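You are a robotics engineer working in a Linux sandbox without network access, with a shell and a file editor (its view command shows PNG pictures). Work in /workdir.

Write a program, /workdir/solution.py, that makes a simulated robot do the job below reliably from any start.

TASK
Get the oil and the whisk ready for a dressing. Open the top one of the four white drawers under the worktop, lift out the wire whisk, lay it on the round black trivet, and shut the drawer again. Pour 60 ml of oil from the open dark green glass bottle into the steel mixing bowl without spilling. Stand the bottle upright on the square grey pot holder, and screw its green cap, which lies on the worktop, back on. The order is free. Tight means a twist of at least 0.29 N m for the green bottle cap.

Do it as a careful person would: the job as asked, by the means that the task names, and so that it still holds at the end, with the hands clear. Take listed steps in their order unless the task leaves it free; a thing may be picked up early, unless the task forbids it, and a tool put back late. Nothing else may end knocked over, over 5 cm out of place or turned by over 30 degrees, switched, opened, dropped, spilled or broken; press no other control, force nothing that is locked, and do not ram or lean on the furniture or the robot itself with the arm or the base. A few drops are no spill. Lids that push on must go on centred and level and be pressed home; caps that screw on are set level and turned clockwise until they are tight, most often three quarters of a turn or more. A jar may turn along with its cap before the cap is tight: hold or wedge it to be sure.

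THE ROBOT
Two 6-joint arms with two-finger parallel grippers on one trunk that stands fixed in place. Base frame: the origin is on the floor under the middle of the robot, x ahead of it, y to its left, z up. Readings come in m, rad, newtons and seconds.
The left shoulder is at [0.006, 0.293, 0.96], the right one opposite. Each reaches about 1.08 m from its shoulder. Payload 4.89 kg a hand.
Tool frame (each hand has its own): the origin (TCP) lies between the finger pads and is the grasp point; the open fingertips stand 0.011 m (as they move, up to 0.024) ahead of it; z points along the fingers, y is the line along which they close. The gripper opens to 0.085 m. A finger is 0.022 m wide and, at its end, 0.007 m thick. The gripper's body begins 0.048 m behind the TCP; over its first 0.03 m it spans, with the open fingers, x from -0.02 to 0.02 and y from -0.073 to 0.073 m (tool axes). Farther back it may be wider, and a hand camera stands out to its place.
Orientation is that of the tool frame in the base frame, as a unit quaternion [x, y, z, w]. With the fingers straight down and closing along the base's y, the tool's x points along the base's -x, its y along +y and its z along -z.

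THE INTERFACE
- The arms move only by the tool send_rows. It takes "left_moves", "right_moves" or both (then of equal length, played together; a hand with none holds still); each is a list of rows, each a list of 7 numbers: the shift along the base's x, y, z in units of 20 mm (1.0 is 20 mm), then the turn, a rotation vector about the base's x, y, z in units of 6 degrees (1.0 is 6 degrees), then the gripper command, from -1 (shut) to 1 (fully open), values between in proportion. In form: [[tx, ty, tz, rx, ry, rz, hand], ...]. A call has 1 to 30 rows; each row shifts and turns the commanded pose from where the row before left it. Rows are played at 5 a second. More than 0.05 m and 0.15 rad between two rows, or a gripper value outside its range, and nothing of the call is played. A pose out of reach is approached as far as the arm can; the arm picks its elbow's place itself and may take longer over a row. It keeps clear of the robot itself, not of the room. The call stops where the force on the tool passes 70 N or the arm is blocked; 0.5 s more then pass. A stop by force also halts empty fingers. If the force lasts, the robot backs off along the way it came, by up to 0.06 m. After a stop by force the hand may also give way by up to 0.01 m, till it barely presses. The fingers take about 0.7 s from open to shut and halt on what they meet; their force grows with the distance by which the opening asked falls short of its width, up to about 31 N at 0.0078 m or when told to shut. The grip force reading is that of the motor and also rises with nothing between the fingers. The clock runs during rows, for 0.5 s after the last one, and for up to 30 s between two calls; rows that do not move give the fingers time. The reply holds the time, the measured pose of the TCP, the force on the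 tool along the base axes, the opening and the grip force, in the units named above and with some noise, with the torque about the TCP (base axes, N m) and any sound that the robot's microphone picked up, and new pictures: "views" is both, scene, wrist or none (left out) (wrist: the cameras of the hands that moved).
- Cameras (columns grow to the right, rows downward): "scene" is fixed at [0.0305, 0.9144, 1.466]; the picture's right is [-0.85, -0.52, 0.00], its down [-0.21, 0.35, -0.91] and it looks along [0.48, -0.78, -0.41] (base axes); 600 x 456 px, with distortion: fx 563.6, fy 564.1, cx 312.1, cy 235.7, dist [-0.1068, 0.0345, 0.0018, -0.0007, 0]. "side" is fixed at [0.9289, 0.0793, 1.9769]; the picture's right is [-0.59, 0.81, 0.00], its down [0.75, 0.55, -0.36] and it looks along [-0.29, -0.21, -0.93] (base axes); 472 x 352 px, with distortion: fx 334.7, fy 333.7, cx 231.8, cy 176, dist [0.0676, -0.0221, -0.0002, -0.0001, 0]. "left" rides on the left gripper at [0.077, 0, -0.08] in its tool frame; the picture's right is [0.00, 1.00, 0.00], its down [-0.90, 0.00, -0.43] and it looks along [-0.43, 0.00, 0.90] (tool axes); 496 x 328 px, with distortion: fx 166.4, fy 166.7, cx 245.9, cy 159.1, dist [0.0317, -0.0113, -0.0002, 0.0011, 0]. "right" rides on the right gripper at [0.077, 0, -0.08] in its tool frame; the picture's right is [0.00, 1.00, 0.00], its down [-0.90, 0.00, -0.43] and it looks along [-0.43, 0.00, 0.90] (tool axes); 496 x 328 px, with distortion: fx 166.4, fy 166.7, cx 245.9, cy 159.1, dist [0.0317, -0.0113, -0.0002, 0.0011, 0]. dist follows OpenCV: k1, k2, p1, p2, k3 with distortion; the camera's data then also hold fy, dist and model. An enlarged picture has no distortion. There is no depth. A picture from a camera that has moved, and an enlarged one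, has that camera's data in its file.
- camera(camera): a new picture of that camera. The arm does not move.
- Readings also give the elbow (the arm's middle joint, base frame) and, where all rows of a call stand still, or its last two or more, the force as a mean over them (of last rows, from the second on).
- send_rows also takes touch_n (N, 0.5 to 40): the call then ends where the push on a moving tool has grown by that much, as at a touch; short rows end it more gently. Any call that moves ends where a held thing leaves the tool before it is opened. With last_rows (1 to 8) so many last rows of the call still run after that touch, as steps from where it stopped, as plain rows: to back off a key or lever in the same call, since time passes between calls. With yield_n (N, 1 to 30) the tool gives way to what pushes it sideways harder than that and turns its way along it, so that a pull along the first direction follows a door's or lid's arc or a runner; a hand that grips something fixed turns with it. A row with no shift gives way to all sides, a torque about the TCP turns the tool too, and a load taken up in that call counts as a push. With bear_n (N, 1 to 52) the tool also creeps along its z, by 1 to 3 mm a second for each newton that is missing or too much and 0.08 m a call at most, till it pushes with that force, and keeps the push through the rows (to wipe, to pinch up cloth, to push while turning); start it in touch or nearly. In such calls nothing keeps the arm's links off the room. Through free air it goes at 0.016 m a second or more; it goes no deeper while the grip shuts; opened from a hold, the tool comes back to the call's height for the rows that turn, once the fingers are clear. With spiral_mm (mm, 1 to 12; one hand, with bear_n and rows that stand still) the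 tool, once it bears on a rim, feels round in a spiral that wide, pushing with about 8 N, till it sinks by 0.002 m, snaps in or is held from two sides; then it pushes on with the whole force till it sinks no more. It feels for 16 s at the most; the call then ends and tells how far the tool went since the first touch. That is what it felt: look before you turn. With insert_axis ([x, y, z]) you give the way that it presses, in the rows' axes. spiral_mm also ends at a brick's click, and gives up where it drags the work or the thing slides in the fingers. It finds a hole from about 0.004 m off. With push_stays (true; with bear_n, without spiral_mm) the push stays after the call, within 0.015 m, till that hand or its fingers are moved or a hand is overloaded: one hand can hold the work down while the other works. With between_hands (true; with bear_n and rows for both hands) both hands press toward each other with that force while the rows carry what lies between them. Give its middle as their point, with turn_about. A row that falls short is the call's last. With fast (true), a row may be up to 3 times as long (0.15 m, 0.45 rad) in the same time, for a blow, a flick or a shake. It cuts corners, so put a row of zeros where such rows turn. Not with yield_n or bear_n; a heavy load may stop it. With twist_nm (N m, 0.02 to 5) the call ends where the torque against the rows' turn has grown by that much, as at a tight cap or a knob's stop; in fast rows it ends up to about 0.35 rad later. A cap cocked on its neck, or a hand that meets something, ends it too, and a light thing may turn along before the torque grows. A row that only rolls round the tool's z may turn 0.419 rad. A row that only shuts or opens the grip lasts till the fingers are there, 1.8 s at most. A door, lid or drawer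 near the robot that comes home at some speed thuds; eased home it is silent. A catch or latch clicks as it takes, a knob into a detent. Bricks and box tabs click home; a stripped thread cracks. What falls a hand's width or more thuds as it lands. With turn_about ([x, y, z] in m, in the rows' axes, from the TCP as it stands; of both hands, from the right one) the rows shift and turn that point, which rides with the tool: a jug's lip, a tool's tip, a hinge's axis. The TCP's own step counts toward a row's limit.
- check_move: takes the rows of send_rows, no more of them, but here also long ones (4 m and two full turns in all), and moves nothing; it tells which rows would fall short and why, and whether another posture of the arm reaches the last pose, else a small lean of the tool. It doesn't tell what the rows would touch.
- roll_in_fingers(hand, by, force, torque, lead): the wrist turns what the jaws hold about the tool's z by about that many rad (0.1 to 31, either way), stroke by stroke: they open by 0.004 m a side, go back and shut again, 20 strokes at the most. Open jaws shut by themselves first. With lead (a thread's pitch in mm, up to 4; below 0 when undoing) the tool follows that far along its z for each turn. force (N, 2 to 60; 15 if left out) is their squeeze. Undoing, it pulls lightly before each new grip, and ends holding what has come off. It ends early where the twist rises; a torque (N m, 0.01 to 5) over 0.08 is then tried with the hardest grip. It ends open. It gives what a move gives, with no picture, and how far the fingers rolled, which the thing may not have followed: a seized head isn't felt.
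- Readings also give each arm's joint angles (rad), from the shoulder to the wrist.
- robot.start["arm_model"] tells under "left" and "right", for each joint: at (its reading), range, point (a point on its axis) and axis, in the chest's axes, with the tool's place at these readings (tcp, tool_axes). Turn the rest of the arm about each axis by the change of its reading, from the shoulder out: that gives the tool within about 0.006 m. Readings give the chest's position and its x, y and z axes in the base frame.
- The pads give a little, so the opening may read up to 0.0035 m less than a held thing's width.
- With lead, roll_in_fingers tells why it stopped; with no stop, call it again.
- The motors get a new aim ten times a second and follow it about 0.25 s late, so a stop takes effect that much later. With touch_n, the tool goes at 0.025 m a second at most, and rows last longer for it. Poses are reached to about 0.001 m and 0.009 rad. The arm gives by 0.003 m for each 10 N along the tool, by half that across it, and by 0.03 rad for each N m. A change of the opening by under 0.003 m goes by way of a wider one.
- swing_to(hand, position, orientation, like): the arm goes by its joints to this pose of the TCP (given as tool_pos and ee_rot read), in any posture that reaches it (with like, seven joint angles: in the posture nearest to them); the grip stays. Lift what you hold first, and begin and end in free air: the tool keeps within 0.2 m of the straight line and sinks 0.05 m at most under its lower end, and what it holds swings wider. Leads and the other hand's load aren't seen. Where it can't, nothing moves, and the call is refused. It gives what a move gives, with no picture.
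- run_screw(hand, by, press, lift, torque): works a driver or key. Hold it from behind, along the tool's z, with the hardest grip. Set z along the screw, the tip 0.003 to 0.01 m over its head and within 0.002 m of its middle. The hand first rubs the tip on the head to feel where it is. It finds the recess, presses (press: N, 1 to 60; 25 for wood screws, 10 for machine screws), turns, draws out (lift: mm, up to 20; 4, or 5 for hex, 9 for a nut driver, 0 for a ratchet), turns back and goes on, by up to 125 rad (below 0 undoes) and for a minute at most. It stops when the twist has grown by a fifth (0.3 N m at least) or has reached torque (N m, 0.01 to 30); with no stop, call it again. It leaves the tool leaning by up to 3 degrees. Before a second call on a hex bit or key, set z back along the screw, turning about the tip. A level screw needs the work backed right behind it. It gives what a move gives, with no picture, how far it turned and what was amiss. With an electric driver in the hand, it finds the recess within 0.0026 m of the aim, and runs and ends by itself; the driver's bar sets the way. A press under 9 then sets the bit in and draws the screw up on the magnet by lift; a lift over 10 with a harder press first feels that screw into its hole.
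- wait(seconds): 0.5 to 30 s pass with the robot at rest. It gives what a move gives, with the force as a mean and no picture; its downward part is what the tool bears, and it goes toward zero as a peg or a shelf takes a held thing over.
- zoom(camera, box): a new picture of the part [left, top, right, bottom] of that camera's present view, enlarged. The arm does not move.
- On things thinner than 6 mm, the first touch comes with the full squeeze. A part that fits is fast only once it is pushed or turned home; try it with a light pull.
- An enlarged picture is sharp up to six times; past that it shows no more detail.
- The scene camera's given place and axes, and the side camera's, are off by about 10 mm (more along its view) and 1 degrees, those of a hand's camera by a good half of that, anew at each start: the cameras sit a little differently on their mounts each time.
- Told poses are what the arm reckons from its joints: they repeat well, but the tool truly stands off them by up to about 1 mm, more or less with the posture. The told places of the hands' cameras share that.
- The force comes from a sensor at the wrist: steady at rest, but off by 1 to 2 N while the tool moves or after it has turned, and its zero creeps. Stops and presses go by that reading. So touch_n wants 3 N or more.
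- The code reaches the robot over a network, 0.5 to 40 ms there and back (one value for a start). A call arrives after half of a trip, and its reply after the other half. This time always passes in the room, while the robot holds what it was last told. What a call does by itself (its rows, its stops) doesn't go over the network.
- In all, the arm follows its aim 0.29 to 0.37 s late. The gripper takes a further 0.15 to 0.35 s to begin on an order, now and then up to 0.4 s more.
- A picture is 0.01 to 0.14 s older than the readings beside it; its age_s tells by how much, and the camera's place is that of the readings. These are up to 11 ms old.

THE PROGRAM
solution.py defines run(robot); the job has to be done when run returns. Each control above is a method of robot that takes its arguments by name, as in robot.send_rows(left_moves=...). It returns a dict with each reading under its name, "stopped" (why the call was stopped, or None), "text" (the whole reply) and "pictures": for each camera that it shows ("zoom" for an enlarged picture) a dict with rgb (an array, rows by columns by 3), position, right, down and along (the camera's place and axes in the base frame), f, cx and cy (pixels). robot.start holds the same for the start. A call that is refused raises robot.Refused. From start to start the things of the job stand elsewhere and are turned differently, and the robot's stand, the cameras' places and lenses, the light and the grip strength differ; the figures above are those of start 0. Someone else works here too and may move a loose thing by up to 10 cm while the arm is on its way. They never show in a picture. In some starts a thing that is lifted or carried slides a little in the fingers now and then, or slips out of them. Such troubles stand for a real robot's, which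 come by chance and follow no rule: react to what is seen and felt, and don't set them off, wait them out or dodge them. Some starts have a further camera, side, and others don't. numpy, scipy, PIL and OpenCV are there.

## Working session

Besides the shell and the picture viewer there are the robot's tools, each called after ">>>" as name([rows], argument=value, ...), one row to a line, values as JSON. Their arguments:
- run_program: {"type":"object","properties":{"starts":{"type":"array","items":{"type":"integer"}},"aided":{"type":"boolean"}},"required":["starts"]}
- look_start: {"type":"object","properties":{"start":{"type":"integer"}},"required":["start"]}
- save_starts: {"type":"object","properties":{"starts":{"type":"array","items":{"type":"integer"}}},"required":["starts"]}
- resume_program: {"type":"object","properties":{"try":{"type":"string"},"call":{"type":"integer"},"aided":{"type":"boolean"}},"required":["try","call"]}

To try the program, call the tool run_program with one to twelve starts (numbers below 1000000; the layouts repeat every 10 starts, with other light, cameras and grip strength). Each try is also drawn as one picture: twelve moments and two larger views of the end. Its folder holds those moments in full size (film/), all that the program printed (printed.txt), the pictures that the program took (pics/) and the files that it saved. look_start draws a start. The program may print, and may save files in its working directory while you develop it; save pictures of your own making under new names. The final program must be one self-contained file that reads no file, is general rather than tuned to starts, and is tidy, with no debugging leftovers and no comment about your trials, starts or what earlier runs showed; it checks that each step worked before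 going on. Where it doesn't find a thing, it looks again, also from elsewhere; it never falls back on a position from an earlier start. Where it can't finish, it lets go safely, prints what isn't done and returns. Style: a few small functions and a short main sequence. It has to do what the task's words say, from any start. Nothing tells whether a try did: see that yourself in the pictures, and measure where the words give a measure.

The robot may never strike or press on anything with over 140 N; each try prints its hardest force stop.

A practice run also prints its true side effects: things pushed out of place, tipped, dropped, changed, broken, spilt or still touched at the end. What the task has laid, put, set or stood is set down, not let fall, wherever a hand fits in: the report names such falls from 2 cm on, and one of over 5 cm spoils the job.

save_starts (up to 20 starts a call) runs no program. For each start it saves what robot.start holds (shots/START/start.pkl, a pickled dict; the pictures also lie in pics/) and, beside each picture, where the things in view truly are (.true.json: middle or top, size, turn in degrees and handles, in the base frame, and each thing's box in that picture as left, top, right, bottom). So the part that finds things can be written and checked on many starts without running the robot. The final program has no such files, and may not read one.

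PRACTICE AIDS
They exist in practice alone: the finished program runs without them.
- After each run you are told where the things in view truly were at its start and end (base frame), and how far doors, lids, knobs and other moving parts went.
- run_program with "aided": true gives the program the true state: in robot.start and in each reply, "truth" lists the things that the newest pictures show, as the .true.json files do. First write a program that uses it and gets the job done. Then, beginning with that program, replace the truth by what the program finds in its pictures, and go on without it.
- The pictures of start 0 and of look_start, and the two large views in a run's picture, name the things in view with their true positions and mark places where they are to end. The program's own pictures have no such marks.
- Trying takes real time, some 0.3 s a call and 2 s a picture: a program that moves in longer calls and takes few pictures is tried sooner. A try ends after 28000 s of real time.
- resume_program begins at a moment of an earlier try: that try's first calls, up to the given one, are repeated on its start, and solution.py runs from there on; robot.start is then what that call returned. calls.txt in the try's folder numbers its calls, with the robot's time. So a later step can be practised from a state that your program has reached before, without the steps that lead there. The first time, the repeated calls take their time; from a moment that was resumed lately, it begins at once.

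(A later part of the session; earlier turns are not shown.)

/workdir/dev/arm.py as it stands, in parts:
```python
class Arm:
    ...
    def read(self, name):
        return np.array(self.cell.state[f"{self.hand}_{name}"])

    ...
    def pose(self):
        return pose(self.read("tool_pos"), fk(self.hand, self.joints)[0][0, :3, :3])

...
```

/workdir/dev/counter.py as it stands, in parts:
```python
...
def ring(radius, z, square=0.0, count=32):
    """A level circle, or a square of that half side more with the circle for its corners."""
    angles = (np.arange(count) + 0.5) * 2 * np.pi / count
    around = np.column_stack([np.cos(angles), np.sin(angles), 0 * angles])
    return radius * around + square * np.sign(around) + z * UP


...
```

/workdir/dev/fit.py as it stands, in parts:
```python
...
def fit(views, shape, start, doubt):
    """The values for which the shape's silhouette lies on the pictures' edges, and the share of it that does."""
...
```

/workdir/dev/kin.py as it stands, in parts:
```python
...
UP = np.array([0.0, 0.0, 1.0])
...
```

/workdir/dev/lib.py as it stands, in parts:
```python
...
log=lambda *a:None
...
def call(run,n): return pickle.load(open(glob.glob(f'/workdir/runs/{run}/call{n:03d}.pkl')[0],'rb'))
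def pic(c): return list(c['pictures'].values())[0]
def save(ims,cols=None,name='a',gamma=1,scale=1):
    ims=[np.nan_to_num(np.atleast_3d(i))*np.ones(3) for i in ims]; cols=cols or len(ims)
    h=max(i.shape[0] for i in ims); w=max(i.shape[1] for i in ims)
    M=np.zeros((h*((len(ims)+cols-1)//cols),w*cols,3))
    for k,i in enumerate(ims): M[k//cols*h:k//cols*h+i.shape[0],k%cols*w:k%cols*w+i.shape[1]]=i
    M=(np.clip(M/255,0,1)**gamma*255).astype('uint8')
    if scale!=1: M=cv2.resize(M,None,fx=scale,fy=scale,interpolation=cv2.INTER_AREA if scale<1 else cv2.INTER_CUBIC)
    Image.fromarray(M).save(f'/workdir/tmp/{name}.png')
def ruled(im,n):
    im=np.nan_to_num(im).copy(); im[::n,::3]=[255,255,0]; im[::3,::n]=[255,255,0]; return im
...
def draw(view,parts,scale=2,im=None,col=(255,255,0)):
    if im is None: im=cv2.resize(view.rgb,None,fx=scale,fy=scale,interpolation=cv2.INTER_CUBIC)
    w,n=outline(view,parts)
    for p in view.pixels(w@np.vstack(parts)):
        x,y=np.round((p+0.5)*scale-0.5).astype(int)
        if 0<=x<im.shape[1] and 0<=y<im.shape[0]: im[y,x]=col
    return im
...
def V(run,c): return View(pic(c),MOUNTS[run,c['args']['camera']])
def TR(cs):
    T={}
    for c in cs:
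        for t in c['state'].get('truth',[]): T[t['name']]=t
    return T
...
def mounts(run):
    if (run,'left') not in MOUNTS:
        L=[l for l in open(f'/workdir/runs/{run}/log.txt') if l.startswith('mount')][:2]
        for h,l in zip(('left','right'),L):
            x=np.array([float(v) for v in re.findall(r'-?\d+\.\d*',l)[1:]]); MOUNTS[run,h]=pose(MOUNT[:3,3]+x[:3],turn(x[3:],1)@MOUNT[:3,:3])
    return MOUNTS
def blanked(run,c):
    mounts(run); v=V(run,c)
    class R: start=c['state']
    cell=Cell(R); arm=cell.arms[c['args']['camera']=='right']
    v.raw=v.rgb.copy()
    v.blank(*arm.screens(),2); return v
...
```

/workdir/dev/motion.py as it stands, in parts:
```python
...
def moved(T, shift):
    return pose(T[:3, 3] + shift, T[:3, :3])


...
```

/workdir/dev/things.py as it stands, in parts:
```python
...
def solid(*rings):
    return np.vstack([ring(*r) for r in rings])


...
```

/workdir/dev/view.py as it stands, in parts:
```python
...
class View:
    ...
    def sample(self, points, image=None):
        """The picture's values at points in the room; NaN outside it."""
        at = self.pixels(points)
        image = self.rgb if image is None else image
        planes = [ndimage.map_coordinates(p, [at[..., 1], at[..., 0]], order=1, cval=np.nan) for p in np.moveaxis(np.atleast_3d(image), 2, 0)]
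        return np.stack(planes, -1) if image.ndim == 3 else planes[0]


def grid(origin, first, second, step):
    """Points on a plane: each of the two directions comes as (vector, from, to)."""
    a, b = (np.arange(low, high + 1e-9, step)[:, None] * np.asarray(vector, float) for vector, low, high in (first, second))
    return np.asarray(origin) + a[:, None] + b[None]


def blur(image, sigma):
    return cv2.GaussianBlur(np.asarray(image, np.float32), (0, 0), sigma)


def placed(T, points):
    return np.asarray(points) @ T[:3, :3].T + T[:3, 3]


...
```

View /workdir/tmp/a.png

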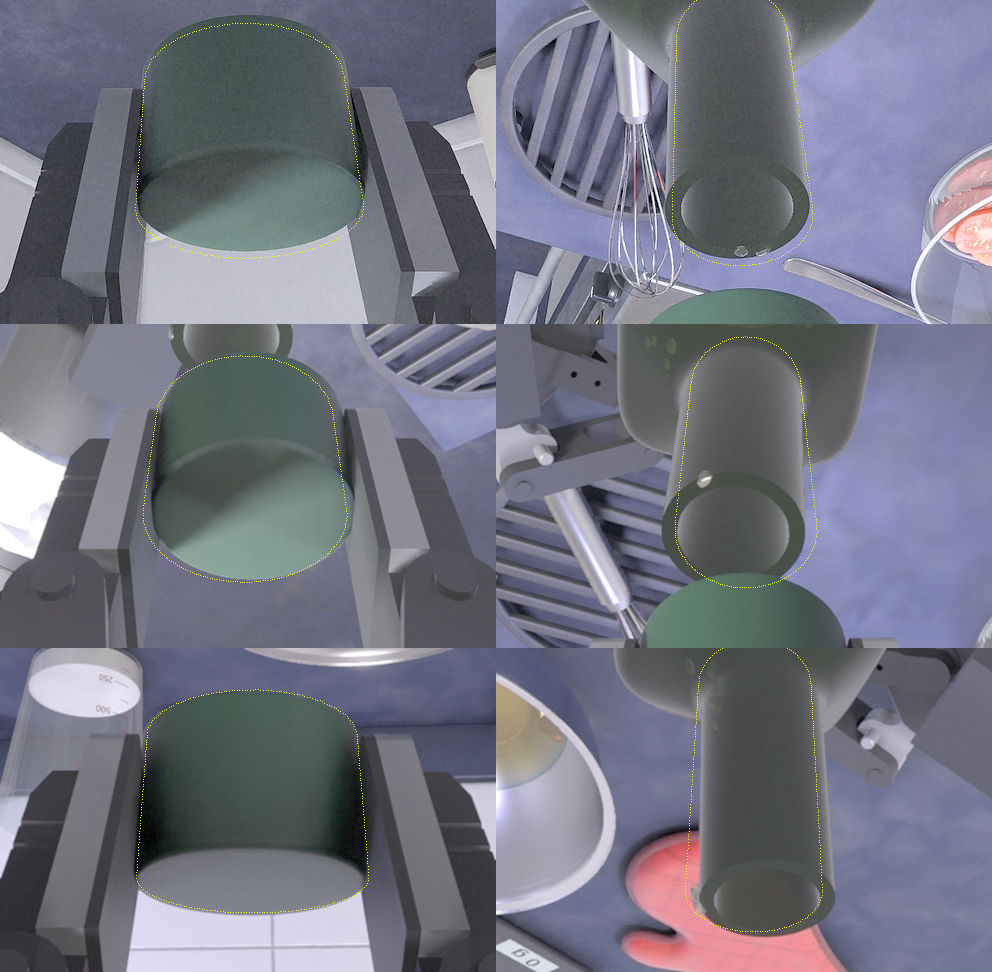

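```bash
cd /workdir/dev && grep -h -A1 "^sunk" ../runs/011_start3[368]/log.txt | grep "^#" | sed 's/stopped.*the left tool went/../; s/stopped.*the right tool went/../' | cut -c1-200; cat > t.py <<'E'
from lib import *
def small(v,k):
    v.rgb=cv2.resize(v.rgb,None,fx=1/k,fy=1/k,interpolation=cv2.INTER_AREA); v.focal=v.focal/k; v.middle=(v.middle+.5)/k-.5; return v
ims=[]
for run in ['011_start31','011_start33','011_start36','011_start38']:
    L=open(f'/workdir/runs/{run}/log.txt').read().split('\n'); k=[i for i,l in enumerate(L) if l.startswith('capfit')][0]; n=int(L[k-1].split()[0][1:])
    num=lambda l:np.array([float(v) for v in re.findall(r'-?\d+\.\d*',l)])
    x=num(L[k]); C=pose(x[4:7]-x[:3]); y=num([l for l in L if l.startswith('mouthfit')][0]); mouth=y[4:7]-y[:3]
    mounts(run); v=small(V(run,call(run,n)),3)
    starts=(np.zeros(3), *ring(0.003, 0, count=6))
    shape = lambda x: [placed(moved(C, x[:3]), solid((x[3],0),(x[3],x[4])))]
    s,sh=max((fit([v], shape, [*st,.0163,.0217], [0.002, 0.002, 0.001,.0001,.0001]) for st in starts),key=lambda f:f[1]); print(run,'cap',s*1000,round(sh,2),'was',x[:3]*1000); ims.append(draw(v,shape(s),1.5))
    vs=[small(V(run,call(run,n+k)),3) for k in (3,6,9)]
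    shape = lambda x: [mouth + x[:3] + solid((x[3], -0.035), (x[3], 0))]
    for w in [vs]+[[v] for v in vs]:
        s,sh=max((fit(w, shape, [*st,.0143], [0.002, 0.002, 0.001 if len(w)>1 else 1e-5,.0002]) for st in starts),key=lambda f:f[1]); print('  mouth',s*1000,round(sh,2),'was',y[:3]*1000)
        if len(w)>1: ims+=[draw(v,shape(s),1.5) for v in w]
save(ims,4,gamma=.6)
E
python3 t.py
```

```text
#205 264.9 send l 5 [0.7359, 0.1067, 1.1842] [0.5, 0.1, 0.8] [-0.05, -0.04, -0.02] 0.0332 .. since the first touch: [-0.0023, -0.0013, -0.0152] stopped in row 5 (left hand): it sank and bears again, o
#183 310.9 send l 5 [0.8025, 0.091, 1.1829] [-0.4, 0.2, 0.4] [-0.03, -0.13, -0.02] 0.0328 .. since the first touch: [0.0033, 0.0005, -0.015] stopped in row 5 (left hand): it sank and bears again, or i
#260 308.5 send r 5 [0.751, -0.0954, 1.1849] [1.3, -0.6, 0.5] [0.03, 0.14, 0.07] 0.0328 .. since the first touch: [0.0028, 0.002, -0.0149] stopped in row 5 (right hand): it sank and bears again, or is
011_start31 cap [-1.5527  5.4513 -0.101  16.3156 21.7177] 0.9 was [-0.   2.2 -0.6]
  mouth [-4.2735  1.3582 -0.7298 14.039 ] 0.44 was [-0.3 -1.5 -0.2]
  mouth [-3.8588  2.5642  0.     14.2948] 0.4 was [-0.3 -1.5 -0.2]
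  mouth [ 2.8581 -1.9566 -0.     14.0801] 0.59 was [-0.3 -1.5 -0.2]
  mouth [-1.2254  4.8183 -0.     14.1142] 0.51 was [-0.3 -1.5 -0.2]
011_start33 cap [-0.0382  2.1893  0.0667 16.3669 21.7078] 0.86 was [0.  2.5 0.3]
  mouth [-0.7074 -1.77   -1.3903 13.8689] 0.58 was [-0.1 -1.2 -0.1]
  mouth [-0.669  -1.1511 -0.0001 13.9494] 0.48 was [-0.1 -1.2 -0.1]
  mouth [-1.6294 -0.8478 -0.     14.1392] 0.49 was [-0.1 -1.2 -0.1]
  mouth [-1.6245 -2.5006 -0.0001 13.8581] 0.69 was [-0.1 -1.2 -0.1]
011_start36 cap [-0.0926  1.6725  2.0304 16.3171 21.7552] 0.79 was [ 0.  -0.9  0.5]
  mouth [ 3.1729 -0.7317  0.0619 13.4958] 0.73 was [ 3.  -1.  -0.3]
  mouth [ 3.5644  0.5656 -0.0001 13.9931] 0.61 was [ 3.  -1.  -0.3]
  mouth [ 2.4745 -1.2018 -0.0001 14.2138] 0.59 was [ 3.  -1.  -0.3]
  mouth [ 2.8035 -1.4124 -0.0001 14.0869] 0.55 was [ 3.  -1.  -0.3]
011_start38 cap [ 1.9249 -2.1831  0.211  16.3594 21.6595] 0.85 was [ 2.3 -2.7 -0. ]
  mouth [ 3.0424  3.246  -0.3705 14.0958] 0.58 was [1.7 2.8 0.2]
  mouth [ 1.99    3.5767  0.     14.4722] 0.61 was [1.7 2.8 0.2]
  mouth [ 2.0924  2.8885 -0.0001 13.9847] 0.56 was [1.7 2.8 0.2]
  mouth [ 2.9586  3.1388  0.     14.1927] 0.58 was [1.7 2.8 0.2]
```

View /workdir/tmp/a.png

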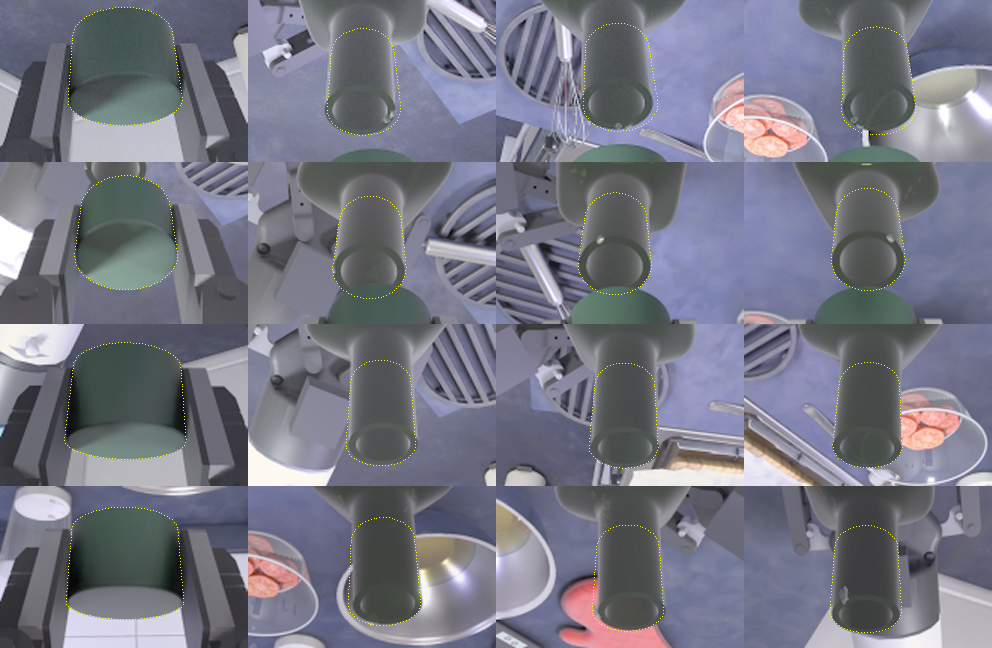

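```bash
cd /workdir/dev && python3 - <<'E'
s=open('t.py').read()
s=s.replace("shape = lambda x: [mouth + x[:3] + solid((x[3], -0.035), (x[3], 0))]","shape = lambda x: [mouth + x[:3] + ring(r,0,count=16)[[k,k-1]]*1.013 for r in x[3:] for k in range(16)]")
s=s.replace("[*st,.0143], [0.002, 0.002, 0.001 if len(w)>1 else 1e-5,.0002]) for st in starts)","[*st,.014,.011], [0.002, 0.002, 0.001 if len(w)>1 else 1e-5,.0001,.0001]) for st in (*starts,*ring(.0015,0,count=4),*ring(.005,0,count=10)))")
s=s.replace("call(run,n+k)),3)","call(run,n+k)),2)").replace("draw(v,shape(s),1.5) for v in w","draw(v,shape(s),1) for v in w")
open('t.py','w').write(s)
E
time python3 t.py
```

```text
011_start31 cap [-1.5527  5.4513 -0.101  16.3156 21.7177] 0.9 was [-0.   2.2 -0.6]
  mouth [-5.2163  1.8785 -0.0958 13.9649 11.1533] 0.38 was [-0.3 -1.5 -0.2]
  mouth [-5.4466  2.0049 -0.0004 13.8178 10.9141] 0.6 was [-0.3 -1.5 -0.2]
  mouth [-3.5618 -1.2813 -0.0002 13.9624 10.9128] 0.44 was [-0.3 -1.5 -0.2]
  mouth [-3.5667  1.5612 -0.0001 13.9601 10.9477] 0.37 was [-0.3 -1.5 -0.2]
011_start33 cap [-0.0382  2.1893  0.0667 16.3669 21.7078] 0.86 was [0.  2.5 0.3]
  mouth [-0.8183 -1.9748 -0.5833 13.5931 10.6253] 0.81 was [-0.1 -1.2 -0.1]
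  mouth [-0.9381 -2.1266 -0.0004 13.7436 10.7758] 0.6 was [-0.1 -1.2 -0.1]
  mouth [-1.1495 -1.7516 -0.0008 13.5621 10.6134] 0.84 was [-0.1 -1.2 -0.1]
  mouth [-1.1633 -2.2726 -0.0008 13.5871 10.5994] 0.89 was [-0.1 -1.2 -0.1]
011_start36 cap [-0.0926  1.6725  2.0304 16.3171 21.7552] 0.79 was [ 0.  -0.9  0.5]
  mouth [ 4.1809 -0.7367 -0.4673 13.4957 10.62  ] 0.77 was [ 3.  -1.  -0.3]
  mouth [ 3.499   0.3333 -0.0003 13.8396 10.9373] 0.54 was [ 3.  -1.  -0.3]
  mouth [ 3.0619 -0.3346 -0.0004 13.8326 10.9136] 0.57 was [ 3.  -1.  -0.3]
  mouth [ 2.9919 -0.9261 -0.0006 13.7671 10.8235] 0.58 was [ 3.  -1.  -0.3]
011_start38 cap [ 1.9249 -2.1831  0.211  16.3594 21.6595] 0.85 was [ 2.3 -2.7 -0. ]
  mouth [ 3.4942  4.5586 -0.4028 13.6069 10.6948] 0.72 was [1.7 2.8 0.2]
  mouth [ 2.7456  4.7686 -0.0002 13.912  10.9987] 0.54 was [1.7 2.8 0.2]
  mouth [ 2.1173  4.0253 -0.0003 13.8291 10.9702] 0.54 was [1.7 2.8 0.2]
  mouth [ 2.9736  3.7644 -0.0004 13.8217 10.8934] 0.54 was [1.7 2.8 0.2]
real	0m16.173s
user	0m16.295s
sys	0m0.071s
```

View /workdir/tmp/a.png

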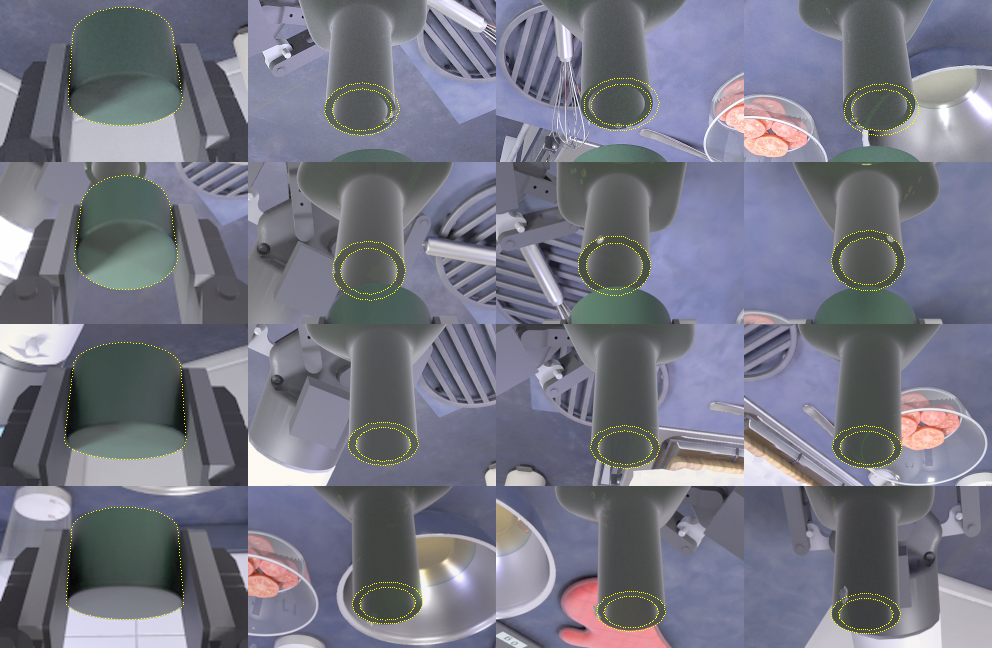

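```bash
cd /workdir/dev && cat > t.py <<'E'
from lib import *
def find_circles(view, near, circles):
    image = blur(np.sqrt(view.rgb), 1)
    for reach, step in ((0.008, 0.0004), (0.0006, 0.0001)):
        spots = grid(near, ([1, 0, 0], -reach, reach), ([0, 1, 0], -reach, reach), step).reshape(-1, 1, 3)
        inner, outer = (view.sample(spots + solid(*[(r + d, z) for r, z in circles]), image) for d in (-0.0004, 0.0004))
        scores = np.nan_to_num(np.tanh(norm(outer - inner, axis=2))).mean(1)
        near = spots[scores.argmax(), 0]
    return near, scores.max()
ims=[]
for run in ['011_start31','011_start33','011_start36','011_start38']:
    L=open(f'/workdir/runs/{run}/log.txt').read().split('\n'); k=[i for i,l in enumerate(L) if l.startswith('capfit')][0]; n=int(L[k-1].split()[0][1:])
    num=lambda l:np.array([float(v) for v in re.findall(r'-?\d+\.\d*',l)])
    x=num(L[k]); C=pose(x[4:7]-x[:3]); y=num([l for l in L if l.startswith('mouthfit')][0]); mouth=y[4:7]-y[:3]
    mounts(run); v=V(run,call(run,n)); print(run,[l for l in L if l.startswith('mount')][run=='011_start38'])
    print(' cap',*[(lambda r:f"{((r[0]-C[:3,3])*1000).round(1)} {r[1]:.2f}")(find_circles(v,C[:3,3]+dz*UP,[(.0163,0),(.016,.0217)])) for dz in (-.002,0,.002)])
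    for k in (3,6,9):
        v=V(run,call(run,n+k))
        print(' mouth',*[(lambda r:f"{((r[0]-mouth)*1000).round(1)} {r[1]:.2f}")(find_circles(v,mouth+dz*UP,[(.0136,0),(.0106,0)])) for dz in (-.002,0,.002)], TR([call(run,n+k)])['olive oil bottle']['centre'])
        ims.append(ruled(v.sample(grid(mouth,([1,0,0],-.022,.022),([0,1,0],-.022,.022),.0002)),110))
save(ims[:6],3,gamma=.6)
E
time python3 t.py
```

```text
011_start31 mount 1.0 (array([ 0.0053, -0.0053,  0.0046]), array([0.0075, 0.0119, 0.0104]))
 cap [-0.6  0.7 -2. ] 0.55 [-1.5  5.6  0. ] 0.74 [-1.9  7.8  2. ] 0.53
 mouth [-5.4 -0.3 -2. ] 0.79 [-5.9  1.6  0. ] 0.79 [-6.3  3.6  2. ] 0.70 [0.778, 0.141, 1.026]
 mouth [-4.7 -0.1 -2. ] 0.75 [-6.5  0.6  0. ] 0.77 [-8.5  1.1  2. ] 0.75 [0.778, 0.141, 1.026]
 mouth [-5.  1. -2.] 0.71 [-6.4 -0.3  0. ] 0.73 [-7.8 -1.7  2. ] 0.71 [0.778, 0.141, 1.026]
011_start33 mount 1.0 (array([ 0.0017, -0.0009, -0.009 ]), array([0.0041, 0.0064, 0.0038]))
 cap [ 0.4 -0.6 -2. ] 0.57 [0.3 1.9 0. ] 0.75 [-0.2  4.   2. ] 0.71
 mouth [-0.5 -3.1 -2. ] 0.63 [-0.8 -1.9  0. ] 0.63 [-1.  -0.5  2. ] 0.62 [0.739, 0.11, 1.026]
 mouth [ 0.  -2.1 -2. ] 0.80 [-1.3 -1.7  0. ] 0.79 [-2.4 -1.1  2. ] 0.76 [0.739, 0.11, 1.026]
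 mouth [-0.2 -1.4 -2. ] 0.85 [-1.3 -2.2  0. ] 0.86 [-2.2 -3.1  2. ] 0.84 [0.739, 0.11, 1.026]
011_start36 mount 0.9956031456130192 (array([-0.0044,  0.0019,  0.0112]), array([ 0.001 , -0.0004, -0.0048]))
 cap [ 0.9 -4.7 -2. ] 0.39 [ 0.8 -1.7  0. ] 0.45 [0.4 1.4 2. ] 0.71
 mouth [ 4.5 -2.7 -2. ] 0.78 [ 4.  -0.2  0. ] 0.75 [3.4 2.9 2. ] 0.63 [0.807, 0.093, 1.026]
 mouth [ 6.  -1.9 -2. ] 0.73 [ 4.  -0.3  0. ] 0.69 [1.4 1.3 2. ] 0.61 [0.807, 0.093, 1.026]
 mouth [ 6.2 -0.5 -2. ] 0.70 [ 3.7 -0.8  0. ] 0.68 [ 0.5 -1.2  2. ] 0.62 [0.807, 0.094, 1.026]
011_start38 mount 1.0 (array([ 0.0038, -0.0013,  0.0029]), array([ 0.0086, -0.0071,  0.0003]))
 cap [ 7.  -8.4 -2. ] 0.55 [ 2.4 -2.7  0. ] 0.79 [-0.8  0.2  2. ] 0.55
 mouth [ 5.   2.2 -2. ] 0.64 [3.3 4.7 0. ] 0.67 [1.4 6.7 2. ] 0.66 [0.753, -0.087, 1.026]
 mouth [ 5.4  5.1 -2. ] 0.71 [2.8 4.6 0. ] 0.70 [-0.2  3.9  2. ] 0.63 [0.753, -0.087, 1.026]
 mouth [ 4.5  7.  -2. ] 0.76 [3.5 4.4 0. ] 0.72 [2.3 1.1 2. ] 0.67 [0.753, -0.087, 1.026]
real	0m2.552s
user	0m2.436s
sys	0m0.291s
```

View /workdir/tmp/a.png

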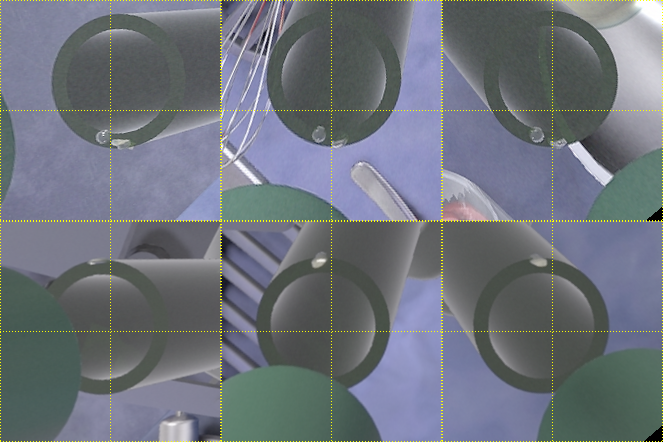

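```bash
cd /workdir/dev && cat > pl <<'E'
#!/usr/bin/env python3
import sys
for run in sys.argv[1:]:
    out=[];t0=None
    for l in open(f'/workdir/runs/{run}/log.txt'):
        w=l.split()
        if not w: continue
        if w[0]=='zero': out.append(f'zero {float(w[1])*1000:.1f}')
        if w[0]=='oil':
            if float(w[3])>0 and t0 is None: t0=float(w[1])
            if t0: out.append(f'|{float(w[1])-t0:.0f}s {w[2]}mm {float(w[3]):.0f}')
        if w[0]=='tilt' and t0: out.append(f'@{float(w[1]):.1f}')
    print(run,' '.join(out))
E
chmod +x pl; ./pl 011_start{31,42,33,34,35,37,38}
```

```text
011_start31 zero 2.5 |0s 5.9mm 48 @92.0 |1s 5.6mm 45 |2s 0.0mm 0 |3s 0.0mm 0 |4s 0.0mm 0 |5s 0.0mm 0 |6s 0.0mm 0 |7s 0.0mm 0 |8s 0.0mm 0
011_start42 zero 0.0 |0s 0.0mm 2 @91.0 |1s 2.3mm 18 @91.2 |2s 4.7mm 38 @90.2 |3s 4.9mm 39 |4s 6.6mm 55 |5s 6.6mm 55 |6s 6.6mm 55 |7s 6.6mm 55 |8s 6.6mm 55 |9s 6.6mm 55 |10s 6.6mm 55
011_start33 zero -0.2 |0s 1.2mm 10 @92.0 |1s 4.6mm 37 @91.0 |2s 5.3mm 43 |3s 6.8mm 56 |4s 6.9mm 57 |5s 6.9mm 57 |6s 6.9mm 57 |7s 6.9mm 57 |8s 6.9mm 57 |9s 6.9mm 57
011_start34 zero 0.0 |0s 1.6mm 13 @91.0 |1s 3.4mm 27 @90.0 |2s 3.9mm 31 @89.0 |3s 4.5mm 36 @88.9 |4s 4.8mm 38 @88.7 |5s 4.8mm 38 @88.9 |6s 4.8mm 38 @89.4 |6s 4.7mm 38 @89.9 |7s 5.4mm 44 @90.4 |8s 6.4mm 53 @90.0 |10s 8.0mm 68 |11s 8.1mm 69 |12s 8.0mm 68 |14s 8.0mm 68 |15s 8.0mm 68 |16s 8.0mm 68 |17s 8.1mm 69 |18s 8.0mm 68
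011_start35 zero -0.7 |0s 2.9mm 23 @92.0 |1s 3.0mm 24 |2s 5.7mm 46 |3s 5.7mm 46 |4s 5.8mm 47 |5s 0.5mm 5 |6s 5.8mm 47 |7s 5.8mm 47 |8s 5.8mm 47
011_start37 zero 0.1 |0s 0.8mm 7 @91.0 |1s 3.0mm 24 @90.5 |2s 4.4mm 35 @89.5 |3s 4.6mm 37 @88.5 |4s 4.7mm 38 @88.8 |5s 4.7mm 38 @89.3 |6s 4.7mm 38 @89.8 |6s 4.7mm 38 @90.3 |7s 5.0mm 40 @90.8 |8s 6.2mm 51 @91.0 |10s 6.7mm 56 |10s 8.2mm 70 |12s 8.3mm 71 |13s 8.2mm 70 |14s 8.3mm 71 |15s 8.3mm 71 |16s 8.3mm 71 |17s 8.3mm 71
011_start38 zero -1.2 |0s 5.0mm 40 @99.0 |1s 0.0mm 0 |2s 0.0mm 0 |3s 0.0mm 0 |4s 0.0mm 0 |5s 0.0mm 0 |6s 0.0mm 0 |7s 0.0mm 0 |8s 0.0mm 0
```

```bash
cd /workdir/dev && cat >> lib.py <<'E'
def oils(run):
    out=[]
    for l in open(f'/workdir/runs/{run}/log.txt'):
        if m:=re.match(r'#(\d+) (zoom|camera)',l): n=int(m[1])
        elif l.startswith(('oil ','zero')): out.append((n,[float(x) for x in l.split()[1:]]))
    return out
E
python3 - <<'E'
from lib import *
ims=[]
for run in ['011_start31','011_start38','011_start35','011_start34']:
    o=oils(run); k=[i for i,x in enumerate(o) if i and x[1][2]>0][0]
    for i in (0,k,k+1,k+5): ims.append(pic(call(run,o[i][0]))['rgb'])
save(ims,4,scale=.55,gamma=.8)
E
```

```text
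(no output)
```

View /workdir/tmp/a.png

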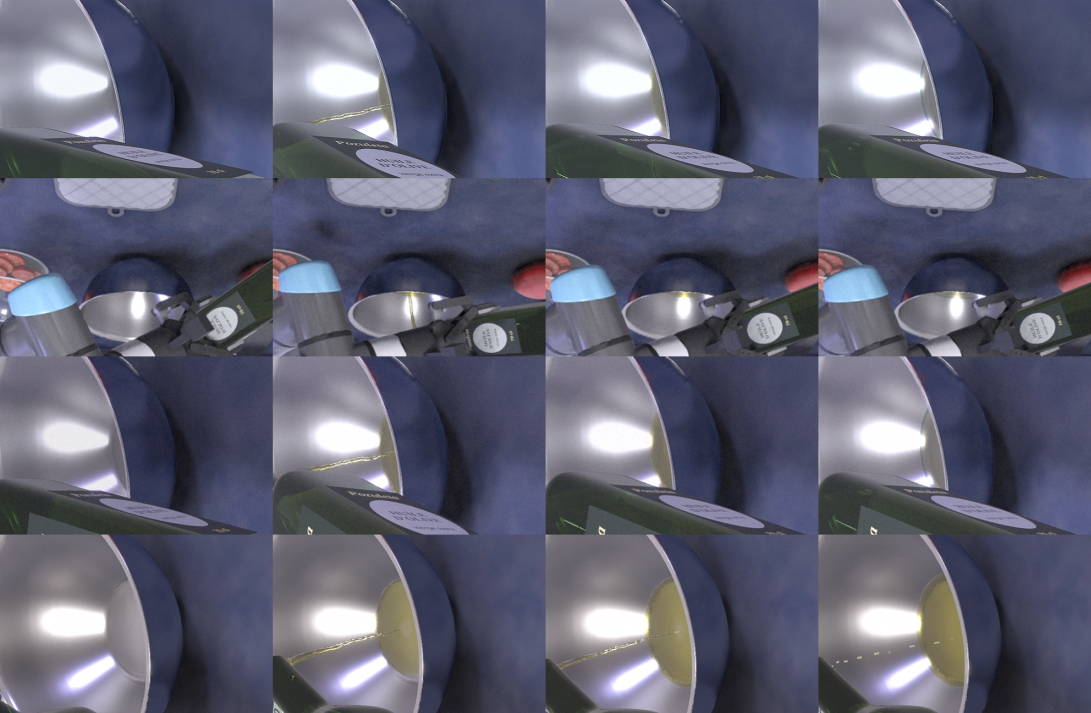

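```bash
cd /workdir/dev && ./lg 011_start36 111 131 70; ./lg 011_start30 96 101 70; grep -c . ../runs/011_start36/log.txt; python3 - <<'E'
from lib import *
ims=[]
for run,n in [('011_start36',115),('011_start36',129),('011_start30',99),('011_start30',100)]:
    try: v=blanked(run,call(run,n))
    except Exception as e: print(n,'none'); continue
    ims.append(np.where(np.isnan(v.rgb),v.raw*[1,.6,.6]+[30,0,0],v.rgb))
save(ims,2,scale=.8,gamma=.8)
E
```

```text
#112 171.2 send l 30 [0.9911 0.3308 1.1384] [0.0 -2.4 -3.9] [-0.07 0.5
#113 172.4 send l 3 [1.0114 0.3218 1.1303] [0.9 -2.6 -2.9] [-0.24 0.69
#114 176.1 send r 15 [0.834 0.0717 1.2009] [-0.1 -0.2 0.1] [0.07 0.01 
bowl 1 0.21 0.31 [1.2634 0.3755 0.1899 1.0002] 0.13
bowl 1 0.34 0.3 [ 1.0572  0.2005 -0.1     0.9999] 0.19
#118 178.9 send r 8 [0.6083 0.0893 1.3209] [-0.8 0.2 -0.1] [0.04 -0.01
bowl 1 0.3 0.26 [0.6859 0.1042 0.1093 1.    ] 0.12
bowl 1 0.33 0.4 [1.0278 0.2146 0.1436 1.0001] 0.33
#122 182.5 send r 12 [0.4203 -0.2996 1.3598] [0.9 0.0 0.2] [0.08 0.22 
#123 186.0 send r 14 [0.5473 0.2323 1.2756] [0.5 0.9 0.3] [-0.08 0.13 
#125 189.7 send r 14 [0.4197 -0.3005 1.3606] [0.7 1.0 0.1] [0.0 0.21 0
#126 193.8 send r 12 [0.7479 -0.0988 1.2954] [-0.6 1.3 -0.3] [-0.08 0.
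bowl 1 0.58 0.94 [ 0.9727  0.4426 -0.1704  1.0001] 0.63
#128 197.0 send r 12 [0.4195 -0.3001 1.3602] [0.4 1.1 0.5] [-0.05 0.2 
#129 203.0 send l 22 [1.0304 0.2724 1.0352] [0.7 -0.6 -3.9] [0.24 0.8 
bowl 1 0.64 0.62 [ 0.6341  0.6577 -0.1996  1.0001] 0.48
bowl 1 0.29 0.26 [ 1.0367  0.146  -0.0157  1.0001] 0.13
bowl 1 0.32 0.31 [ 1.0378  0.147  -0.0251  1.0001] 0.14
#97 118.5 send r 17 [0.9272 0.0338 0.9951] [0.3 -0.2 1.3] [-0.13 0.11 
#98 120.3 send r 1 [0.9277 0.0342 0.9954] [0.5 0.7 1.2] [-0.06 0.1 -0.
#99 121.9 send r 5 [0.9264 0.0334 1.0447] [0.2 0.1 -8.0] [-0.05 0.05 0
bowl 1 0.53 0.48 [ 1.3367  0.0002 -0.0601  1.    ] 0.33
TROUBLE the bowl cant be both reached and watched
251
129 none
99 none
```

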